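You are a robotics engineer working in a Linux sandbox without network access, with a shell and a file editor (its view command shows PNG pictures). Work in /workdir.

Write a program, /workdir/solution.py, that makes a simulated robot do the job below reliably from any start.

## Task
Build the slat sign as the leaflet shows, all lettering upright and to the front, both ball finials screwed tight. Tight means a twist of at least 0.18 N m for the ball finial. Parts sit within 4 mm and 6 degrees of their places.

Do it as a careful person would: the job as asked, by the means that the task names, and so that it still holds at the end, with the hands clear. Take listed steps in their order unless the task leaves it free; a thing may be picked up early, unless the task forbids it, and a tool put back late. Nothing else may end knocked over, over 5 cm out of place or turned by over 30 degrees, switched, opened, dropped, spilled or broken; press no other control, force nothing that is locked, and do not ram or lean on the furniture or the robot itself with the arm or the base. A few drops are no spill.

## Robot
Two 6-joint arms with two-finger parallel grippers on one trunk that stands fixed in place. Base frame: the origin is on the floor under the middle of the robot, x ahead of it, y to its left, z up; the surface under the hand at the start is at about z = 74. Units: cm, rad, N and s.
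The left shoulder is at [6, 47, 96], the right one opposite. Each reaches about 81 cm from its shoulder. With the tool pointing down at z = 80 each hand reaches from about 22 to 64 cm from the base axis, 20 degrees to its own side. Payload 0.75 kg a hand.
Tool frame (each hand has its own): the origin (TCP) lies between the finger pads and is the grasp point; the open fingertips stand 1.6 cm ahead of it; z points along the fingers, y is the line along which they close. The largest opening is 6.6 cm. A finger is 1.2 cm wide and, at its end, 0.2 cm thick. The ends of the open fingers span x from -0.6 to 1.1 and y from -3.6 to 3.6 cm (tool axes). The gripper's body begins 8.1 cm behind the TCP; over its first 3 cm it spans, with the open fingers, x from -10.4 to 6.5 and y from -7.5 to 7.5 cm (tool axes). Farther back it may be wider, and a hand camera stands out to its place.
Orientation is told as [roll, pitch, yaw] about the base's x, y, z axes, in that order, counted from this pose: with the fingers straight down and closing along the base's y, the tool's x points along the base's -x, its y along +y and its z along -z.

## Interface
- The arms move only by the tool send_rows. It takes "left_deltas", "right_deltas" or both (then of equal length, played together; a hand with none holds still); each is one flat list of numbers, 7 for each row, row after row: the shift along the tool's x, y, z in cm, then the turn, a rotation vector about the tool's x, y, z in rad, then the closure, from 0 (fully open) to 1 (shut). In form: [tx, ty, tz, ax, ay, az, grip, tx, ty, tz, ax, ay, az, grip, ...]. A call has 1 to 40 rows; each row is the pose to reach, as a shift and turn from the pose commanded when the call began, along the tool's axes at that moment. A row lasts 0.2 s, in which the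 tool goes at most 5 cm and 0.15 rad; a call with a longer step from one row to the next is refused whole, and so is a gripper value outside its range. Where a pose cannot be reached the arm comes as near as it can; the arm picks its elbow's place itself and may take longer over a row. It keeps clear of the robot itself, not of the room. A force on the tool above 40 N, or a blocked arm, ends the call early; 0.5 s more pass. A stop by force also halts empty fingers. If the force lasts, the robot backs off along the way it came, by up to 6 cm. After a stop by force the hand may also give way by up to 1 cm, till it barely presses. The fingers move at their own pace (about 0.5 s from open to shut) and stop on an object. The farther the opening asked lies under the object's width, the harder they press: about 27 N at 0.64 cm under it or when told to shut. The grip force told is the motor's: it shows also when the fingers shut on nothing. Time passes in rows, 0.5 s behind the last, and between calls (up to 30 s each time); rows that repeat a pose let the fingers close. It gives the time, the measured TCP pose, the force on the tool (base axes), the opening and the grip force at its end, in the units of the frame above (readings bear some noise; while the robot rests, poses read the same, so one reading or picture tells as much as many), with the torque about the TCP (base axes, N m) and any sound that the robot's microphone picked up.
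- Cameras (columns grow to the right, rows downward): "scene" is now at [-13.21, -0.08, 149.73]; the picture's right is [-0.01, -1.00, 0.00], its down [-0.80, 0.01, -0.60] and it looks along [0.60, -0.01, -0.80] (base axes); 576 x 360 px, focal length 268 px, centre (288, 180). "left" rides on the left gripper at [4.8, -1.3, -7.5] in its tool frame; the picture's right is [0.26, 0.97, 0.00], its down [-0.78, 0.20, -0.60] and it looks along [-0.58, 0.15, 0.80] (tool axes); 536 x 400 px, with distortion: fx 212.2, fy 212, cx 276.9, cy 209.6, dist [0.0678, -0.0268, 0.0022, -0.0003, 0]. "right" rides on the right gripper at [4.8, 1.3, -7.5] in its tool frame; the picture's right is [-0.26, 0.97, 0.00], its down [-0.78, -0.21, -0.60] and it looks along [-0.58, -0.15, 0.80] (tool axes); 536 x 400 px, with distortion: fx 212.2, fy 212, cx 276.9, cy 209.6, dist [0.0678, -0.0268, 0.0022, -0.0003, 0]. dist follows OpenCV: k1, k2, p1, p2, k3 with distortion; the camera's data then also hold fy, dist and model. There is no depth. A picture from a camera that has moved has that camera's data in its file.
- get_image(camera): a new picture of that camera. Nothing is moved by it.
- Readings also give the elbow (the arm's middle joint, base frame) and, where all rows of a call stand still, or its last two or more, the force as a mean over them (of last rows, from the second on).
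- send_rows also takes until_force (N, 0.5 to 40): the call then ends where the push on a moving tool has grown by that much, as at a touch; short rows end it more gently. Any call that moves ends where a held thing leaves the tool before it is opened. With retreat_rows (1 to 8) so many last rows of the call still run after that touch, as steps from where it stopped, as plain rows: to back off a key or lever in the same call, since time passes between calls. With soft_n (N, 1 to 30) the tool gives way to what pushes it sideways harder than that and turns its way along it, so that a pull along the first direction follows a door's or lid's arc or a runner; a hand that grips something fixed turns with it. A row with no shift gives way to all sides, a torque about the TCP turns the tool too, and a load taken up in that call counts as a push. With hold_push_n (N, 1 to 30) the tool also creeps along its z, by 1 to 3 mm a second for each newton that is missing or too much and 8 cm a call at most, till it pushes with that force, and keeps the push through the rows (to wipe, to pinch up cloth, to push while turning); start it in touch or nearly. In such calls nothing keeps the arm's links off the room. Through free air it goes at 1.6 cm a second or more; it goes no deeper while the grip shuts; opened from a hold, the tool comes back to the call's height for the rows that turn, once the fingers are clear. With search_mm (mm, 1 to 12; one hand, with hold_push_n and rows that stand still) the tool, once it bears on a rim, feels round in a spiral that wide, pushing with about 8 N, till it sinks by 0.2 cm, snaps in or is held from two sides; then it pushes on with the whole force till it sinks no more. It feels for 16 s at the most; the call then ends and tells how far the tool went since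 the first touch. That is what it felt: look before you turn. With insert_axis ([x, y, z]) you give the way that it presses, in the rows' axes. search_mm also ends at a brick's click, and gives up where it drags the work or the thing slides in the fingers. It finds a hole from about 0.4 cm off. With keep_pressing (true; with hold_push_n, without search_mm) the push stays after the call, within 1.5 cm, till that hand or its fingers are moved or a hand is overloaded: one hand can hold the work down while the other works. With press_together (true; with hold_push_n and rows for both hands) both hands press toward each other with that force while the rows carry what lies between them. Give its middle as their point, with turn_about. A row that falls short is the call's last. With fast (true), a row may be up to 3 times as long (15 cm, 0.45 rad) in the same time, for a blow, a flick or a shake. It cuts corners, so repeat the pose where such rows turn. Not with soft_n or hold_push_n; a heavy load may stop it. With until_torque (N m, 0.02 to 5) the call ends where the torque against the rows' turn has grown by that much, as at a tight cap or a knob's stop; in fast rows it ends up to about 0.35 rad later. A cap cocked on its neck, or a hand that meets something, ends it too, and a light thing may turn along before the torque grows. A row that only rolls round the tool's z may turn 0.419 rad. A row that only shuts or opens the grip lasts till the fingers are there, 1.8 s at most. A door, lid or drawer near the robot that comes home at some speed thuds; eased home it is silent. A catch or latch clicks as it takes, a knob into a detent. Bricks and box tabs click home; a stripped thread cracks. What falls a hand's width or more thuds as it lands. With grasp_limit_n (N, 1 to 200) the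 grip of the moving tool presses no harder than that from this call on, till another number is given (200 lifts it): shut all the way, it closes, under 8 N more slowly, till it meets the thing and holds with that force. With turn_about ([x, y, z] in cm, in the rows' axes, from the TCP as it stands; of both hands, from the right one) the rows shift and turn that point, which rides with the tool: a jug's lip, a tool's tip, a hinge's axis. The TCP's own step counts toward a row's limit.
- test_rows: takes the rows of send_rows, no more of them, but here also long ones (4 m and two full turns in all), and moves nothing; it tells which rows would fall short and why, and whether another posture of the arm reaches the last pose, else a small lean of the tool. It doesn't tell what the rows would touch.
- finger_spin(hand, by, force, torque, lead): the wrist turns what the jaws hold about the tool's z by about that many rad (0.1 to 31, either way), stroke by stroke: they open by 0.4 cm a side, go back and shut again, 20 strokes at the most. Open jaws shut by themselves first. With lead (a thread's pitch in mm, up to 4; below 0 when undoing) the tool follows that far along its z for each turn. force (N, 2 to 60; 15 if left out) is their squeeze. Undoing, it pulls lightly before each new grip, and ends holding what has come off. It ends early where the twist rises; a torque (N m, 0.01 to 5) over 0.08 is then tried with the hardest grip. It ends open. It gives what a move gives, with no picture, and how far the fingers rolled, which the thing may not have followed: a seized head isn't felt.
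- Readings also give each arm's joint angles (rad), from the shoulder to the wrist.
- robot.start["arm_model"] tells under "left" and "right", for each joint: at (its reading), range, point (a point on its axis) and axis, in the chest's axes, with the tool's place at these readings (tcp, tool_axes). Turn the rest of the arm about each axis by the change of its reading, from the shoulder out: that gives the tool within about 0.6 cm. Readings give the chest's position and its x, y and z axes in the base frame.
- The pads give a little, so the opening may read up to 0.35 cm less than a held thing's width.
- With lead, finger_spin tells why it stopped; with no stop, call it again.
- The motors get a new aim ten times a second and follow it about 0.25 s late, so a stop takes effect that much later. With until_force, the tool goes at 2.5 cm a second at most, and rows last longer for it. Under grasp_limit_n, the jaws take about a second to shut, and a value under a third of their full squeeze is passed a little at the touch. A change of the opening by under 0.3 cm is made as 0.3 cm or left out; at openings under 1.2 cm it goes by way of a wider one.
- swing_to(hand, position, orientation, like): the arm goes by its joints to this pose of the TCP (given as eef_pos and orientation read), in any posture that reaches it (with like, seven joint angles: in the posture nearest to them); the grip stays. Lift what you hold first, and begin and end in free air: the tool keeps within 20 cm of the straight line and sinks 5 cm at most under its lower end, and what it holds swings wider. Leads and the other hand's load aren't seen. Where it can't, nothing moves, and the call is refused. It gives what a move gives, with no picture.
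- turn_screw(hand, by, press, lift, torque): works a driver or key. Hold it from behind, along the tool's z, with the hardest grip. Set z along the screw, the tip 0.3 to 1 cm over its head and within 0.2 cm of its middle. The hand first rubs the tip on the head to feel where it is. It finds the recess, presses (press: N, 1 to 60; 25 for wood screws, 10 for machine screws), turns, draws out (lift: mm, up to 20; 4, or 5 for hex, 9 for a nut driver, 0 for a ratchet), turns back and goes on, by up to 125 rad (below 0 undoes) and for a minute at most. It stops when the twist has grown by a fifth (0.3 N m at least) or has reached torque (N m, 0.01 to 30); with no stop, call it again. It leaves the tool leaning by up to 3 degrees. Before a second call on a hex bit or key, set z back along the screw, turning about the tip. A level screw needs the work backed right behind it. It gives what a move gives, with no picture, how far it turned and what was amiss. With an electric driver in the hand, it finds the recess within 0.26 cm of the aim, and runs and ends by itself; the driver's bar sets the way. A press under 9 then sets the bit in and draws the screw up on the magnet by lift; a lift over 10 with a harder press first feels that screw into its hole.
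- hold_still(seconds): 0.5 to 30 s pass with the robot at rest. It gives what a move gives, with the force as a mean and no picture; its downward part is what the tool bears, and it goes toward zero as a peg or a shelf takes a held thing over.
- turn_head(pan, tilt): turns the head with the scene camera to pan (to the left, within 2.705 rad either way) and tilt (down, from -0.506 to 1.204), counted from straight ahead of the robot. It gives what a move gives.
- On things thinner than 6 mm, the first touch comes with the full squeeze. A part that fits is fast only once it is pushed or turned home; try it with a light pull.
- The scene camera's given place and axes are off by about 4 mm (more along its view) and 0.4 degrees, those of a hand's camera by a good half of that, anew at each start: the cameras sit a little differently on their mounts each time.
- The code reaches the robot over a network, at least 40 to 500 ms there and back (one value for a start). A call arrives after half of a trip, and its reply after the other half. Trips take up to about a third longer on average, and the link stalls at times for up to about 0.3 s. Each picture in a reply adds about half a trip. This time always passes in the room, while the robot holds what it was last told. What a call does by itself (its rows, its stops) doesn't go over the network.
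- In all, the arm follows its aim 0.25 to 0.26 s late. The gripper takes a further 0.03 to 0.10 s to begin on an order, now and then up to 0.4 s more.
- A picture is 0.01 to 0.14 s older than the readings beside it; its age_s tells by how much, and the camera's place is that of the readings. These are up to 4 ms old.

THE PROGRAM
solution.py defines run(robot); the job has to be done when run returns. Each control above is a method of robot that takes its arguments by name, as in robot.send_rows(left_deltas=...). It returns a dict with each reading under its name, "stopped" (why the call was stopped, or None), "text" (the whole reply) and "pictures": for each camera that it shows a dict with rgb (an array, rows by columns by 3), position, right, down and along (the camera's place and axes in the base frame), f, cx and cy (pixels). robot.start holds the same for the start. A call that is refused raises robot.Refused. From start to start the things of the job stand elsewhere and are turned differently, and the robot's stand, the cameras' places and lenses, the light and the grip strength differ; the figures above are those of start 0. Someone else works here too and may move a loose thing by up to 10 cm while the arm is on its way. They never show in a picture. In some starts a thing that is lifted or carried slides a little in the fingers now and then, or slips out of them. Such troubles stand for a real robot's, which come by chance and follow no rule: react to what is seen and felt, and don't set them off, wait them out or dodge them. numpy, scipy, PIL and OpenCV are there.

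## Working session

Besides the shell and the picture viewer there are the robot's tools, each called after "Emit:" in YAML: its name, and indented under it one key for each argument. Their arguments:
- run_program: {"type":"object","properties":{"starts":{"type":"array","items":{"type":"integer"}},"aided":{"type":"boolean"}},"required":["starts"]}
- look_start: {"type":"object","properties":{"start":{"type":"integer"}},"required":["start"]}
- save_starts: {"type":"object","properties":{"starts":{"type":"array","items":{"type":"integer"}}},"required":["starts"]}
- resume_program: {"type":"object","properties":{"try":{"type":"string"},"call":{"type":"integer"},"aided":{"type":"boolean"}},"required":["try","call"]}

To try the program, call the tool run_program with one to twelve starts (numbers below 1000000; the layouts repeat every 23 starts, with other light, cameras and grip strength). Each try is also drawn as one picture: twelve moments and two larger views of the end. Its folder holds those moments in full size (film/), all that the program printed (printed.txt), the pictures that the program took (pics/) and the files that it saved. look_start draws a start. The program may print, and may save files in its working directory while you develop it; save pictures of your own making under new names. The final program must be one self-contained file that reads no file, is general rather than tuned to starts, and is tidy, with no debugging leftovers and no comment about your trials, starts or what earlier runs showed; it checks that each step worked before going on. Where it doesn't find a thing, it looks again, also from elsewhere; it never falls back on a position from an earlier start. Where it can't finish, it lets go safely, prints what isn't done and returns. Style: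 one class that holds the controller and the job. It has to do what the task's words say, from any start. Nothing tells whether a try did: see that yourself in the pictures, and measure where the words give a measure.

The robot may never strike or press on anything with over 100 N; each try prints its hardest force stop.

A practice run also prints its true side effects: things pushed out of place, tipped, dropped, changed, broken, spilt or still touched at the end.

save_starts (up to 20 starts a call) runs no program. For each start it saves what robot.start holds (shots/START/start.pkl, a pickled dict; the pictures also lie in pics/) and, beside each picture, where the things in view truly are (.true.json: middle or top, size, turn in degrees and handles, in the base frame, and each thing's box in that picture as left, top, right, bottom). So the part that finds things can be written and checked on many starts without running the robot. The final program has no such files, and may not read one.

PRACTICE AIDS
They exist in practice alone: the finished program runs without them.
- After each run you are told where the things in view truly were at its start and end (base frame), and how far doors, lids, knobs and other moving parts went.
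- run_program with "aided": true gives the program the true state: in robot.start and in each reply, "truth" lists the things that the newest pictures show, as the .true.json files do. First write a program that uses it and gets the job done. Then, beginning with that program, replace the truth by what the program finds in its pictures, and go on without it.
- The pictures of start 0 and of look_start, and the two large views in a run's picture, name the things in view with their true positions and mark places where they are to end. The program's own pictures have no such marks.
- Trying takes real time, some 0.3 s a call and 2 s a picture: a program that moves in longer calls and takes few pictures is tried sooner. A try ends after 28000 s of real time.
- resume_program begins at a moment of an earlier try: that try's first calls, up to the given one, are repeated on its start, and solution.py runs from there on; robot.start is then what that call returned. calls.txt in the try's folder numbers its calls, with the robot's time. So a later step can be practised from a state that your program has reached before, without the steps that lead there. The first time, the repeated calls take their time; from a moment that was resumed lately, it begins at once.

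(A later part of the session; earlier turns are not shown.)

```bash
cd /workdir && ls && ls src old runs | tail -80 && cat src/25_holds.py
```

```text
old
pics
runs
shots
snaps
solution.py
src
start0
tmp
tools
046_start17
046_start22
046_start7
046_start72
046_start73
046_start74
046_start79
046_start81
046_start87
047_start73
048_start100
048_start103
048_start105
048_start106
048_start107
048_start111
048_start112
048_start92
048_start93
048_start94
048_start97
048_start98
049_start100
050_start106
051_start97
052_start100
053_start97
054_start111
055_start94
056_start115
056_start116
056_start117
056_start118
056_start119
056_start120
056_start121
056_start122
056_start123
056_start124
056_start125
056_start126
057_start115
058_start127
058_start128
058_start129
058_start130
058_start131
058_start132
058_start133
058_start134
058_start135
058_start136
058_start137
058_start139
059_start138
059_start140
059_start141
059_start142
059_start143
059_start144
059_start145
059_start146
059_start147
059_start148
059_start152
059_start162

src:
00_head.py
10_geo.py
20_shapes.py
25_holds.py
30_vision.py
40_frames.py
45_look.py
50_move.py
55_find.py
57_handle.py
60_haul.py
70_job.py
# ---------------------------------------------------------------------------------------------
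# Ways to hold a part, and to haul the foot.

def holds_of(width, opening, lift, xs, zs, sides, leans, tilts=0, pads=TIP, base=np.eye(4),
             lengthwise=False, risk=0, roll=0):
    """Ways to take a part, each as three tool poses in its frame that lead up to the grasp.

    A point between the pads ends at (x, z) over a base, and the hand leans about the line along
    which they close. It comes from above, or lengthwise. It may also be tilted across that line
    for the take; the part then turns with the pads. A round part may roll between them.
    """
    x, z, yaw, lean, tilt = grid(xs, zs, np.arange(sides) * 2 * np.pi / sides,
                                 np.multiply(leans, DEG), np.multiply(tilts, DEG))
    places, backs = base @ turn(Z, yaw) @ shift(x, 0, z), shift(z=[4.5, 2, 0])
    hands = (leaning(0, lean) @ inv(pose(pads)))[:, None]
    ways = hands @ inv(backs) if lengthwise else backs @ hands
    return SimpleNamespace(
        width=width + 0 * x, opening=opening + 0 * x, lift=lift + 0 * x, yaw=yaw, lean=lean,
        pads=pose(pads + 0 * x[:, None]), roll=np.outer(roll + 0 * x, np.eye(6)[3]),
        held=places[:, None] @ ways, taken=(places @ turn(X, tilt))[:, None] @ ways,
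        cost=risk + 0.5 * np.abs(x - np.mean(xs)) + 4 * np.abs(lean) + 30 * np.abs(tilt))


def post_holds():
    """A post is held from beside, by two faces or by two corners."""
    holds = holds_of(2.4, 5.4, 4, 0.7, [6, 8, 10, 12], 8, range(40, 91, 5), lengthwise=True)
    corners = np.abs(np.sin(2 * holds.yaw))
    holds.width *= 1 + 0.41 * corners
    holds.cost += corners * (30 - 19 * holds.lean)
    return holds


def some(holds, which):
    return SimpleNamespace(**{name: values[which] for name, values in vars(holds).items()})


def stances(form, turns):
    """The poses in which a shape, turned in these ways, rests on the middle of a floor."""
    points = apply(turns, form.points)
    low, high = points.min(1), points.max(1)
    return pose(-(low + high * (1, 1, 0)) * (0.5, 0.5, 1)) @ turns


def hauled(place, hole, step):
    """Where the foot (x, y, yaw) gets to when a hole is drawn by a short step, given as x + iy.

    The far end trails. Pushing it ahead is less sure, which the second result puts a price on.
    """
    along = hole * np.exp(1j * place[..., 2])
    swing = np.angle(POST_X + 11.5 + step / along)
    middle = place[..., 0] + 1j * place[..., 1] + step + POST_X * along * (1 - np.exp(1j * swing))
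    return (np.stack([middle.real, middle.imag, place[..., 2] + swing], -1),
            np.minimum((step / along).real, 0) ** 2 / 4)


def unrest(places):
    """What it costs to leave the foot at these places."""
    off = np.concatenate([places[..., :2] - SITE[:2], wrap(places[..., 2:] - SITE[2])], -1)
    return length(off / (1.5, 0.7, 3.5 * DEG)) ** 2


def charted(table, places):
    """Reads a table over the foot's places."""
    cells = (places - CHART_CORNER) / CHART_CELL
    cells[..., 2] %= table.shape[2] - 1
    return map_coordinates(table, np.moveaxis(cells, -1, 0), order=1, cval=500)
```

```bash
cd /workdir && sed -i 's/holds_of(2.4, 5.4, 4, 0.7/holds_of(2.4, 5.4, 6, 0.7/' src/25_holds.py && cat src/00_head.py src/10_geo.py src/20_shapes.py
```

```text
"""Builds the slat sign with two arms.

Parts, arms and cameras are frames in one tree, with one joint Gaussian over their errors. Each
picture corrects it by laying the edges of the parts' known shapes on the edges that show. Moves
are planned in joint space against the same shapes. Units are cm, rad, N and s.
"""
import heapq
import itertools
from types import SimpleNamespace

import cv2
import numpy as np
from scipy.ndimage import distance_transform_edt, map_coordinates
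from scipy.optimize import linear_sum_assignment
from scipy.spatial import ConvexHull
from scipy.spatial.transform import Rotation

X, Y, Z = np.eye(3)
DEG = np.pi / 180
TABLE = 74.0

# The arms.
UPPER_ARM, FOREARM, HAND, REACH = np.array([5.95, 0, 30.0]), 30.0, 19.97, 73.0
LOWEST = np.array([-2.0, -1.7, 0.33, -2.4, 0.22, -2.95])
HIGHEST = np.array([2.0, 1.19, 2.95, 2.4, 2.1, 2.95])
MASSES = np.array([0.79, 0.32, 0.41, 0.115, 0.6])
GIVE = np.array([3, 3, 3, 12, 15, 30]) * 1e-3
STICKING = np.array([5.5, 12, 9, 2, 3, 6]) * 1e-3
WOBBLE = np.array([0.1] * 3 + [0.004] * 3)
SLIP = np.array([0.15, 0.05, 0.15, 0.02, 0.03, 0.008])
SLIDE = np.array([1.3, 0, 1.3, 0, 0.2, 0])
NUDGE = np.array([0.3, 0.3, 0, 0, 0, 0.02])
LEVERS = np.array([45, 45, 35, 18, 20, 10])
OPEN = 6.6
FAR = 10.0
DOWN = np.diag([-1.0, 1.0, -1.0])
TIP = np.array([0.25, 0, 1.6])
LOOKOUTS = (33, 20, 99, 0, 0), (31, 10, 94, -75, 5), (44, 12, 100, -35, 25)

# The kit, and its order in the leaflet: slats from the bottom up, stars from left to right.
SLATS = ("green", "blue", "white", "yellow", "red")
STARS = ("red", "white", "blue")
FOOT_HEIGHT, POST_X, POST_HEIGHT, TENON, STUD = 3.6, 8.9, 18.7, 2.5, 2.4
BALL, STROKE, MOST_IDLE, TIGHT, AMPLE_TWIST = 2.3 * Z, 5.6, 0.12, 0.18, 0.26
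SLAT_HEIGHT, SPACER_HEIGHT, RAIL_HEIGHT, STAR_PITCH = 2.9, 0.8, 1.4, 4.8

# Where both arms reach the top of the sign from above: the foot's x, y and yaw.
SITE = np.array([30.0, 0.0, -92 * DEG])
CHART_CORNER, CHART_CELL = np.array([21, -27, 0]), np.array([1.5, 1.5, 7.5 * DEG])
HAULS = np.r_[np.outer([3, 1.5], np.exp(2j * np.pi * np.arange(12) / 12)).ravel(), 0]
PIN_PRESS = 8.0

# Colours, as ranges of (brightness, red over green, blue over green), in logs against the table's.
TINTS = {
    "brown": ((-1.3, 0.0, -0.16), (-0.3, 0.28, 0.1)),
    "wood": ((-1.2, -0.05, -0.45), (0.1, 0.25, -0.075)),
    "post": ((-1.4, 0.02, -0.6), (-0.17, 0.3, -0.11)),
    "dark": ((-4, -0.5, -0.35), (-0.62, 0.25, 0.5)),
    "black": ((-4, -0.7, -0.4), (-0.25, 0.3, 0.7)),
    "white": ((-0.6, -0.4, 0.05), (1.5, -0.04, 0.34)),
    "red": ((-2.2, 0.33, -0.4), (0.1, 3, 0.5)),
    "green": ((-2.2, -3, -0.45), (0.1, -0.22, 0.15)),
    "blue": ((-2.2, -2, 0.33), (0.2, 0, 3)),
    "yellow": ((-1.4, -0.15, -3), (0.4, 0.22, -0.36)),
}


def require(condition, trouble):
    if not condition:
        raise RuntimeError(trouble)


# ---------------------------------------------------------------------------------------------
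# Poses and kinematics. Most of these functions take stacks of their arguments, too.

def unit(v):
    v = np.asarray(v, float)
    return v / np.maximum(np.linalg.norm(v, axis=-1, keepdims=True), 1e-12)


def length(v):
    return np.linalg.norm(v, axis=-1)


def wrap(angle, period=2 * np.pi):
    return (angle + period / 2) % period - period / 2


def rot(vector):
    """The matrix of a rotation vector."""
    vector = np.asarray(vector, float)
    matrices = Rotation.from_rotvec(vector.reshape(-1, 3)).as_matrix()
    return matrices.reshape(vector.shape + (3,))


def pose(place=(0, 0, 0), axes=np.eye(3)):
    out = np.zeros(np.broadcast_shapes(np.shape(place)[:-1], np.shape(axes)[:-2]) + (4, 4))
    out[..., :3, :3], out[..., :3, 3], out[..., 3, 3] = axes, place, 1
    return out


def shift(x=0.0, y=0.0, z=0.0):
    return pose(np.stack(np.broadcast_arrays(x, y, z), -1))


def turn(axis, angle):
    return pose(axes=rot(np.multiply.outer(angle, axis)))


def upright(x, y, z, yaw):
    return shift(x, y, z) @ turn(Z, yaw)


def leaning(heading, lean, spin=0.0):
    """A tool that points down, leans toward a heading and is spun about its own axis."""
    return turn(Z, heading) @ turn(Y, -np.asarray(lean)) @ pose(axes=DOWN) @ turn(Z, spin)


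def inv(t):
    back = np.swapaxes(t[..., :3, :3], -1, -2)
    return pose(-(back @ t[..., :3, 3:])[..., 0], back)


def apply(t, points):
    return np.asarray(points, float) @ np.swapaxes(t[..., :3, :3], -1, -2) + (
        t[..., None, :3, 3] if t.ndim > 2 else t[:3, 3])


def twist(t):
    """The shift and the rotation vector of a pose."""
    vectors = Rotation.from_matrix(t[..., :3, :3].reshape(-1, 3, 3)).as_rotvec()
    return np.concatenate([t[..., :3, 3], vectors.reshape(t.shape[:-2] + (3,))], -1)


def untwist(v):
    v = np.asarray(v, float)
    return pose(v[..., :3], rot(v[..., 3:]))


def between(a, b, shares):
    """Poses on the straight way from one pose to another."""
    return a @ untwist(np.multiply.outer(shares, twist(inv(a) @ b)))


def screws(t):
    """How the six small motions of a frame look in the base frame."""
    axes = t[:3, :3]
    return np.block([[axes, np.cross(t[:3, 3], axes.T).T], [0 * axes, axes]])


def yaw_of(t):
    return np.arctan2(t[..., 1, 0], t[..., 0, 0])


def grid(*ranges):
    """All combinations of these values, as one flat array for each range."""
    return [g.ravel() for g in np.meshgrid(*ranges, indexing="ij")]


def joint_axes(side):
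    return np.array([-side * Z, Y, Y, -side * Z, Y, -side * Z])


def chain(side, q):
    """The frames of the six joints and of the tool, seen from the shoulder (left: side = 1)."""
    steps = 0 * Z, 0 * Z, UPPER_ARM, FOREARM * Z, 0 * Z, 0 * Z
    frames = [np.eye(4)]
    for step, axis, angle in zip(steps, joint_axes(side), np.moveaxis(q, -1, 0)):
        frames.append(frames[-1] @ pose(step, rot(np.multiply.outer(angle, axis))))
    return np.stack(frames[1:] + [frames[-1] @ shift(z=HAND)], -3)


def joints_for(side, tool):
    """The joint angles, elbow up, for a tool pose seen from the shoulder."""
    x, y, z = np.moveaxis(tool[..., :3, 3] - HAND * tool[..., :3, 2], -1, 0)
    upper, crank = length(UPPER_ARM), np.arctan2(UPPER_ARM[0], UPPER_ARM[2])
    cosine = (x * x + y * y + z * z - upper ** 2 - FOREARM ** 2) / (2 * upper * FOREARM)
    bend, swing = np.arccos(np.clip(cosine, -1, 1)), np.arctan2(y, x)
    lift = np.arctan2(np.hypot(x, y), z) - np.arctan2(np.sin(bend), upper / FOREARM + np.cos(bend))
    m = inv(turn(Z, swing) @ turn(Y, lift + bend)) @ tool
    return np.stack([-side * swing, lift - crank, bend + crank,
                     -side * np.arctan2(m[..., 1, 2], m[..., 0, 2]),
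                     np.arccos(np.clip(m[..., 2, 2], -1, 1)),
                     -side * np.arctan2(m[..., 2, 1], -m[..., 2, 0])], -1)


def leeway(q):
    """How far a posture is from the nearest limit of the range that is used; below 0 beyond it."""
    return np.minimum(q - LOWEST, HIGHEST - q).min(-1)


def joint_screws(side, frames):
    axes = np.einsum("...jab,jb->...ja", frames[..., :6, :3, :3], joint_axes(side))
    return np.concatenate([np.cross(frames[..., :6, :3, 3], axes), axes], -1)


def sag(side, q):
    """How far the arm's own weight turns each of its soft joints."""
    frames = chain(side, q)
    shoulder, elbow, wrist, tool = (frames[..., j, :3, 3] for j in (1, 2, 3, 6))
    middles = np.stack([0.3 * shoulder + 0.7 * elbow, 0.6 * elbow + 0.4 * wrist,
                        0.15 * elbow + 0.85 * wrist, 0.7 * wrist + 0.3 * tool,
                        0.53 * wrist + 0.47 * tool - frames[..., 6, :3, 0]], -2)
    weights = np.outer(MASSES, -9.81 * Z) + 0 * middles
    loads = np.concatenate([weights, np.cross(middles, weights)], -1)
    carried = np.triu(np.ones((6, 6)))[:, 1:] @ loads
    return GIVE * (joint_screws(side, frames) * carried).sum(-1) / 100


# ---------------------------------------------------------------------------------------------
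# Shapes: convex solids that hide and block, balls that fill them, and points on their edges.

def box(low, high):
    return np.array(list(itertools.product(*zip(low, high))), float)


def slab(x, y, low, high):
    """The corners of a box with these half widths."""
    return box((-x, -y, low), (x, y, high))


def edge(a, b, face, other=None, dark=(0, 0, 0), smooth=False, margin=0.12):
    """Points on an edge between two faces.

    `dark` points to its darker side, if that is known. A smooth edge shows only as an outline.
    """
    a, b = np.array(a, float), np.array(b, float)
    span = max(length(b - a) - 2 * margin, length(b - a) / 3)
    count = max(1, round(span / 0.25))
    rows = np.zeros((count, 6, 3))
    rows[:, 0] = (a + b) / 2 + np.outer((np.arange(count) + 0.5) / count - 0.5, unit(b - a) * span)
    rows[:, 1:] = (unit(b - a), unit(face), unit(face if other is None else other), dark,
                   (span / count, smooth, 0))
    return rows


def lifted(outline, level, axis=2):
    return np.roll(np.c_[outline, np.full(len(outline), level)], axis + 1, 1)


def prism_edges(outline, low, high, axis=2, ends=(-1, 1)):
    """The edges of a counter-clockwise outline that is drawn out along an axis."""
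    levels = {-1: lifted(outline, low, axis), 1: lifted(outline, high, axis)}
    along = np.eye(3)[axis]
    sides = np.roll(levels[1], -1, 0) - levels[1]
    normals = np.cross(sides, along)
    out = []
    for i, normal in enumerate(normals):
        if np.cross(normals[i - 1], normal)[axis] > 0:
            out.append(edge(levels[-1][i], levels[1][i], normals[i - 1], normal))
        for end in ends:
            out.append(edge(levels[end][i], levels[end][i] + sides[i], normal, end * along))
    return out


def slab_edges(x, y, low, high, ends=(-1, 1)):
    return prism_edges([(-x, -y), (x, -y), (x, y), (-x, y)], low, high, ends=ends)


def ring(radius, sides, start=0.5):
    angles = (np.arange(sides) + start) * 2 * np.pi / sides
    return np.c_[np.cos(angles), np.sin(angles)] * radius


def hole_edges(x, level, width, sides=4, face=Z):
    rim = lifted(ring(width / 2 / np.cos(np.pi / sides), sides), 0)
    middle = np.array([x, 0, level])
    return [edge(middle + a, middle + b, face, dark=-unit(a + b), margin=0.12 * (sides == 4))
            for a, b in zip(rim, np.roll(rim, -1, 0))]


def lathe(profile, sides=8):
    return np.concatenate([lifted(ring(radius, sides), level) for radius, level in profile])


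def lathe_edges(profile, sides=24):
    """The outlines of a round thing, given by (radius, height) from the bottom up."""
    rims = lathe(profile, sides).reshape(-1, sides, 3)
    sideways = np.roll(rims, -1, 1) - rims
    faces = [np.tile(-Z, (sides, 1)), *np.cross(sideways[:-1], np.diff(rims, axis=0)),
             np.tile(Z, (sides, 1))]
    out = []
    for k, i in np.ndindex(len(rims), sides):
        point, below, above = rims[k, i], faces[k], faces[k + 1]
        out.append(edge(point, point + sideways[k, i], below[i], above[i], smooth=True, margin=0))
        if k + 1 < len(rims):
            out.append(edge(point, rims[k + 1, i], above[i - 1], above[i], smooth=True, margin=0))
    return out


def balls_in(points):
    """Balls (middle and radius) that fill the box round these points."""
    low, size = points.min(0), np.ptp(points, axis=0)
    counts = np.ceil(size / max(size.min(), 0.9) - 0.25).astype(int).clip(1)
    cells = np.array(list(np.ndindex(*counts))) + 0.5
    return np.c_[low + cells * size / counts, np.full(len(cells), 0.58 * (size / counts).max())]


def planes_of(points):
    planes = ConvexHull(points).equations
    return planes[np.unique(planes.round(4), axis=0, return_index=True)[1]]


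def shape(solids, edges=(), balls=None, bevel=0.0):
    points, edges = np.concatenate(solids), np.concatenate([np.zeros((0, 6, 3)), *edges])
    edges[:, 5, 2] = bevel * (1 - (edges[:, 2] * edges[:, 3]).sum(1)).clip(max=1)
    middle = (points.min(0) + points.max(0)) / 2
    planes = [planes_of(s) for s in solids]
    return SimpleNamespace(
        planes=np.concatenate(planes), counts=[len(p) for p in planes], points=points,
        middle=middle, radius=length(points - middle).max(), edges=edges,
        balls=np.concatenate([balls_in(s) for s in solids]) if balls is None else np.array(balls))


def foot_shape():
    label = [edge((-6.8, -4.33, z), (6.8, -4.33, z), -Y, dark=(z - 2) * Z) for z in (0.57, 3.05)]
    holes = [e for x in (-POST_X, POST_X) for e in hole_edges(x, FOOT_HEIGHT, 1.6)]
    size = 11.5, 4.28, 0, FOOT_HEIGHT
    return shape([slab(*size)], slab_edges(*size) + holes + label, bevel=0.05)


def post_shape():
    """Its origin lies where the tenon begins; the groove faces along x."""
    outline = [(-1.2, -1.2), (1.2, -1.2), (1.2, -0.45), (0.4, -0.45), (0.4, 0.45), (1.2, 0.45),
               (1.2, 1.2), (-1.2, 1.2)]
    tenon, stud = (0.77, 0.77, -TENON, 0), [(0.25, POST_HEIGHT), (0.25, POST_HEIGHT + STUD)]
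    solids = [slab(1.2, 1.2, 0, POST_HEIGHT), slab(*tenon), lathe(stud, 4)]
    return shape(solids, prism_edges(outline, 0, POST_HEIGHT) + slab_edges(*tenon, ends=(-1,))
                 + lathe_edges(stud, 12))


def block_shape(x, y, height):
    return shape([slab(x, y, 0, height)], slab_edges(x, y, 0, height))


def strip_shape(height, bevel):
    """The edges at its ends count threefold, as they alone show where it is lengthwise."""
    edges = slab_edges(8.4, 0.4, 0, height)
    edges += 2 * [e for e in edges if len(e) < 20]
    return shape([slab(8.4, 0.4, 0, height)], edges, bevel=bevel)


def rail_shape():
    holes = [e for x in (-STAR_PITCH, 0, STAR_PITCH) for e in hole_edges(x, RAIL_HEIGHT, 0.88)]
    holes += [e for x in (-POST_X, POST_X) for e in hole_edges(x, RAIL_HEIGHT, 0.8, 10)]
    size = 10.6, 1.2, 0, RAIL_HEIGHT
    return shape([slab(*size)], slab_edges(*size) + holes, bevel=0.02)


def finial_shape():
    neck, ball = [(0.88, 0), (0.88, 1.05)], [(0.88, 1.05), (1.41, 1.61), (1.39, 2.58), (0.7, 3.2)]
    edges = lathe_edges(neck) + lathe_edges(ball) + hole_edges(0, 0, 0.55, 10, -Z)
    return shape([lathe(neck), lathe(ball)], edges, balls=[(0, 0, 0.85, 0.85), (0, 0, 2, 1.4)])


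def star_shape():
    """Its origin lies at the top of the hole that its peg stands in."""
    outline = ring(np.tile([[2.2], [1.1]], (5, 1)), 10, start=0) + (1.9, 0)
    rays = [outline[[i - 1, i, i + 1, (i + 5) % 10]] for i in range(0, 10, 2)]
    peg = 0.4, 0.4, -1.1, 0.9
    solids = [np.r_[lifted(ray, -0.4, 1), lifted(ray, 0.4, 1)] for ray in rays] + [slab(*peg)]
    return shape(solids, prism_edges(outline, -0.4, 0.4, axis=1) + slab_edges(*peg, ends=(-1,)),
                 balls=balls_in(slab(2, 0.4, -1.1, 4.1)), bevel=0.04)


def rack_shape(rails, height):
    bars = [box((x - 0.45, -9.6, 0), (x + 0.45, 9.6, height)) for x in (-rails, rails)]
    return shape(bars + [slab(rails + 0.45, 9.8, 0, 0.45)])


def leaflet_shape():
    lean = turn(X, -30 * DEG)
    rim = apply(lean, lifted([(0, -21.5), (30.7, -21.5), (30.7, 21.5), (0, 21.5)], 0, axis=1))
    edges = [edge(a, b, -lean[:3, 1], dark=unit((a + b) / 2 - rim.mean(0)))
             for a, b in zip(rim, np.roll(rim, -1, 0))]
    return shape([np.r_[rim, rim * (1, 1, 0) + 0.5 * Y]], edges)


def surroundings_shape(left):
    """The space kept clear over the other kits and their leaflets; one kit begins this far left."""
    return shape([box((38, left, 70), (100, 120, 80)), box((74, 33, 70), (100, 120, 106)),
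                  box((20, -120, 70), (100, -57, 81)), box((55, -120, 70), (100, -62, 106))],
                 balls=[])


def finger_shape(side):
    """One finger in the tool's axes, with its pad's tip at y = 0."""
    flip = np.array([1, side, 1])
    tip = np.array([(-0.23, 0.03, 1.6), (0.73, 0.03, 1.6), (0.73, 0.19, 1.6), (-0.23, 0.19, 1.6),
                    (-2.27, 0.58, -4), (1.43, 1.85, -2), (2.0, 0.4, -2), (-1.5, 1.85, -2),
                    (-2.3, 2.3, -4.6)]) * flip
    root = np.array([(x, y, z) for y in (0.3, 2.4) for x, z in
                     [(1.7, -2), (2.9, -3.2), (3, -4.6), (2.3, -7.6), (-2.7, -7.6), (-2.5, -4.6)]])
    pad, outer = flip * (0, -1, -0.1), flip * (0, 1, 0.46)
    edges = [edge(tip[0], tip[4], pad, (-1, 0, 0.36), X, smooth=True),
             edge(tip[2], tip[5], (1, 0, 0.2), outer, side * -Y, smooth=True),
             edge(tip[0], tip[1], pad, Z, -Z, smooth=True)]
    balls = np.array([(0, 0.15, 1.4, 0.2), (0.55, 0.15, 1.4, 0.2), (-0.15, 0.3, 0.9, 0.33),
                      (0.55, 0.3, 0.9, 0.33), (-0.3, 0.52, 0.2, 0.45), (0.6, 0.52, 0.2, 0.45),
                      (-0.5, 0.8, -0.7, 0.6), (0.65, 0.8, -0.7, 0.6), (-0.8, 1.15, -2, 0.85),
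                      (1, 1.15, -2, 0.85), (-1.3, 1.4, -4, 1.15), (1.8, 1.4, -4, 1.2),
                      (-1.4, 1.4, -6.3, 1.3), (1.3, 1.4, -6.3, 1.3)]) * (1, side, 1, 1)
    return shape([tip, root * flip], edges, balls)


def hand_shape(side):
    """The gripper's body with its cameras."""
    return shape([box((-3, -7.5, -10.2), (1.7, 7.5, -7.6)), box((-3.8, -3, -21), (2.2, 3, -10)),
                  box((-10.4, -2.5, -14.2), (-4, 0, -9.8)), box((-10.4, 0, -14.2), (-4, 2.5, -9.8)),
                  box((3.6, -1.6 - 1.3 * side, -10), (6.6, 1.6 - 1.3 * side, -7.1))])
```

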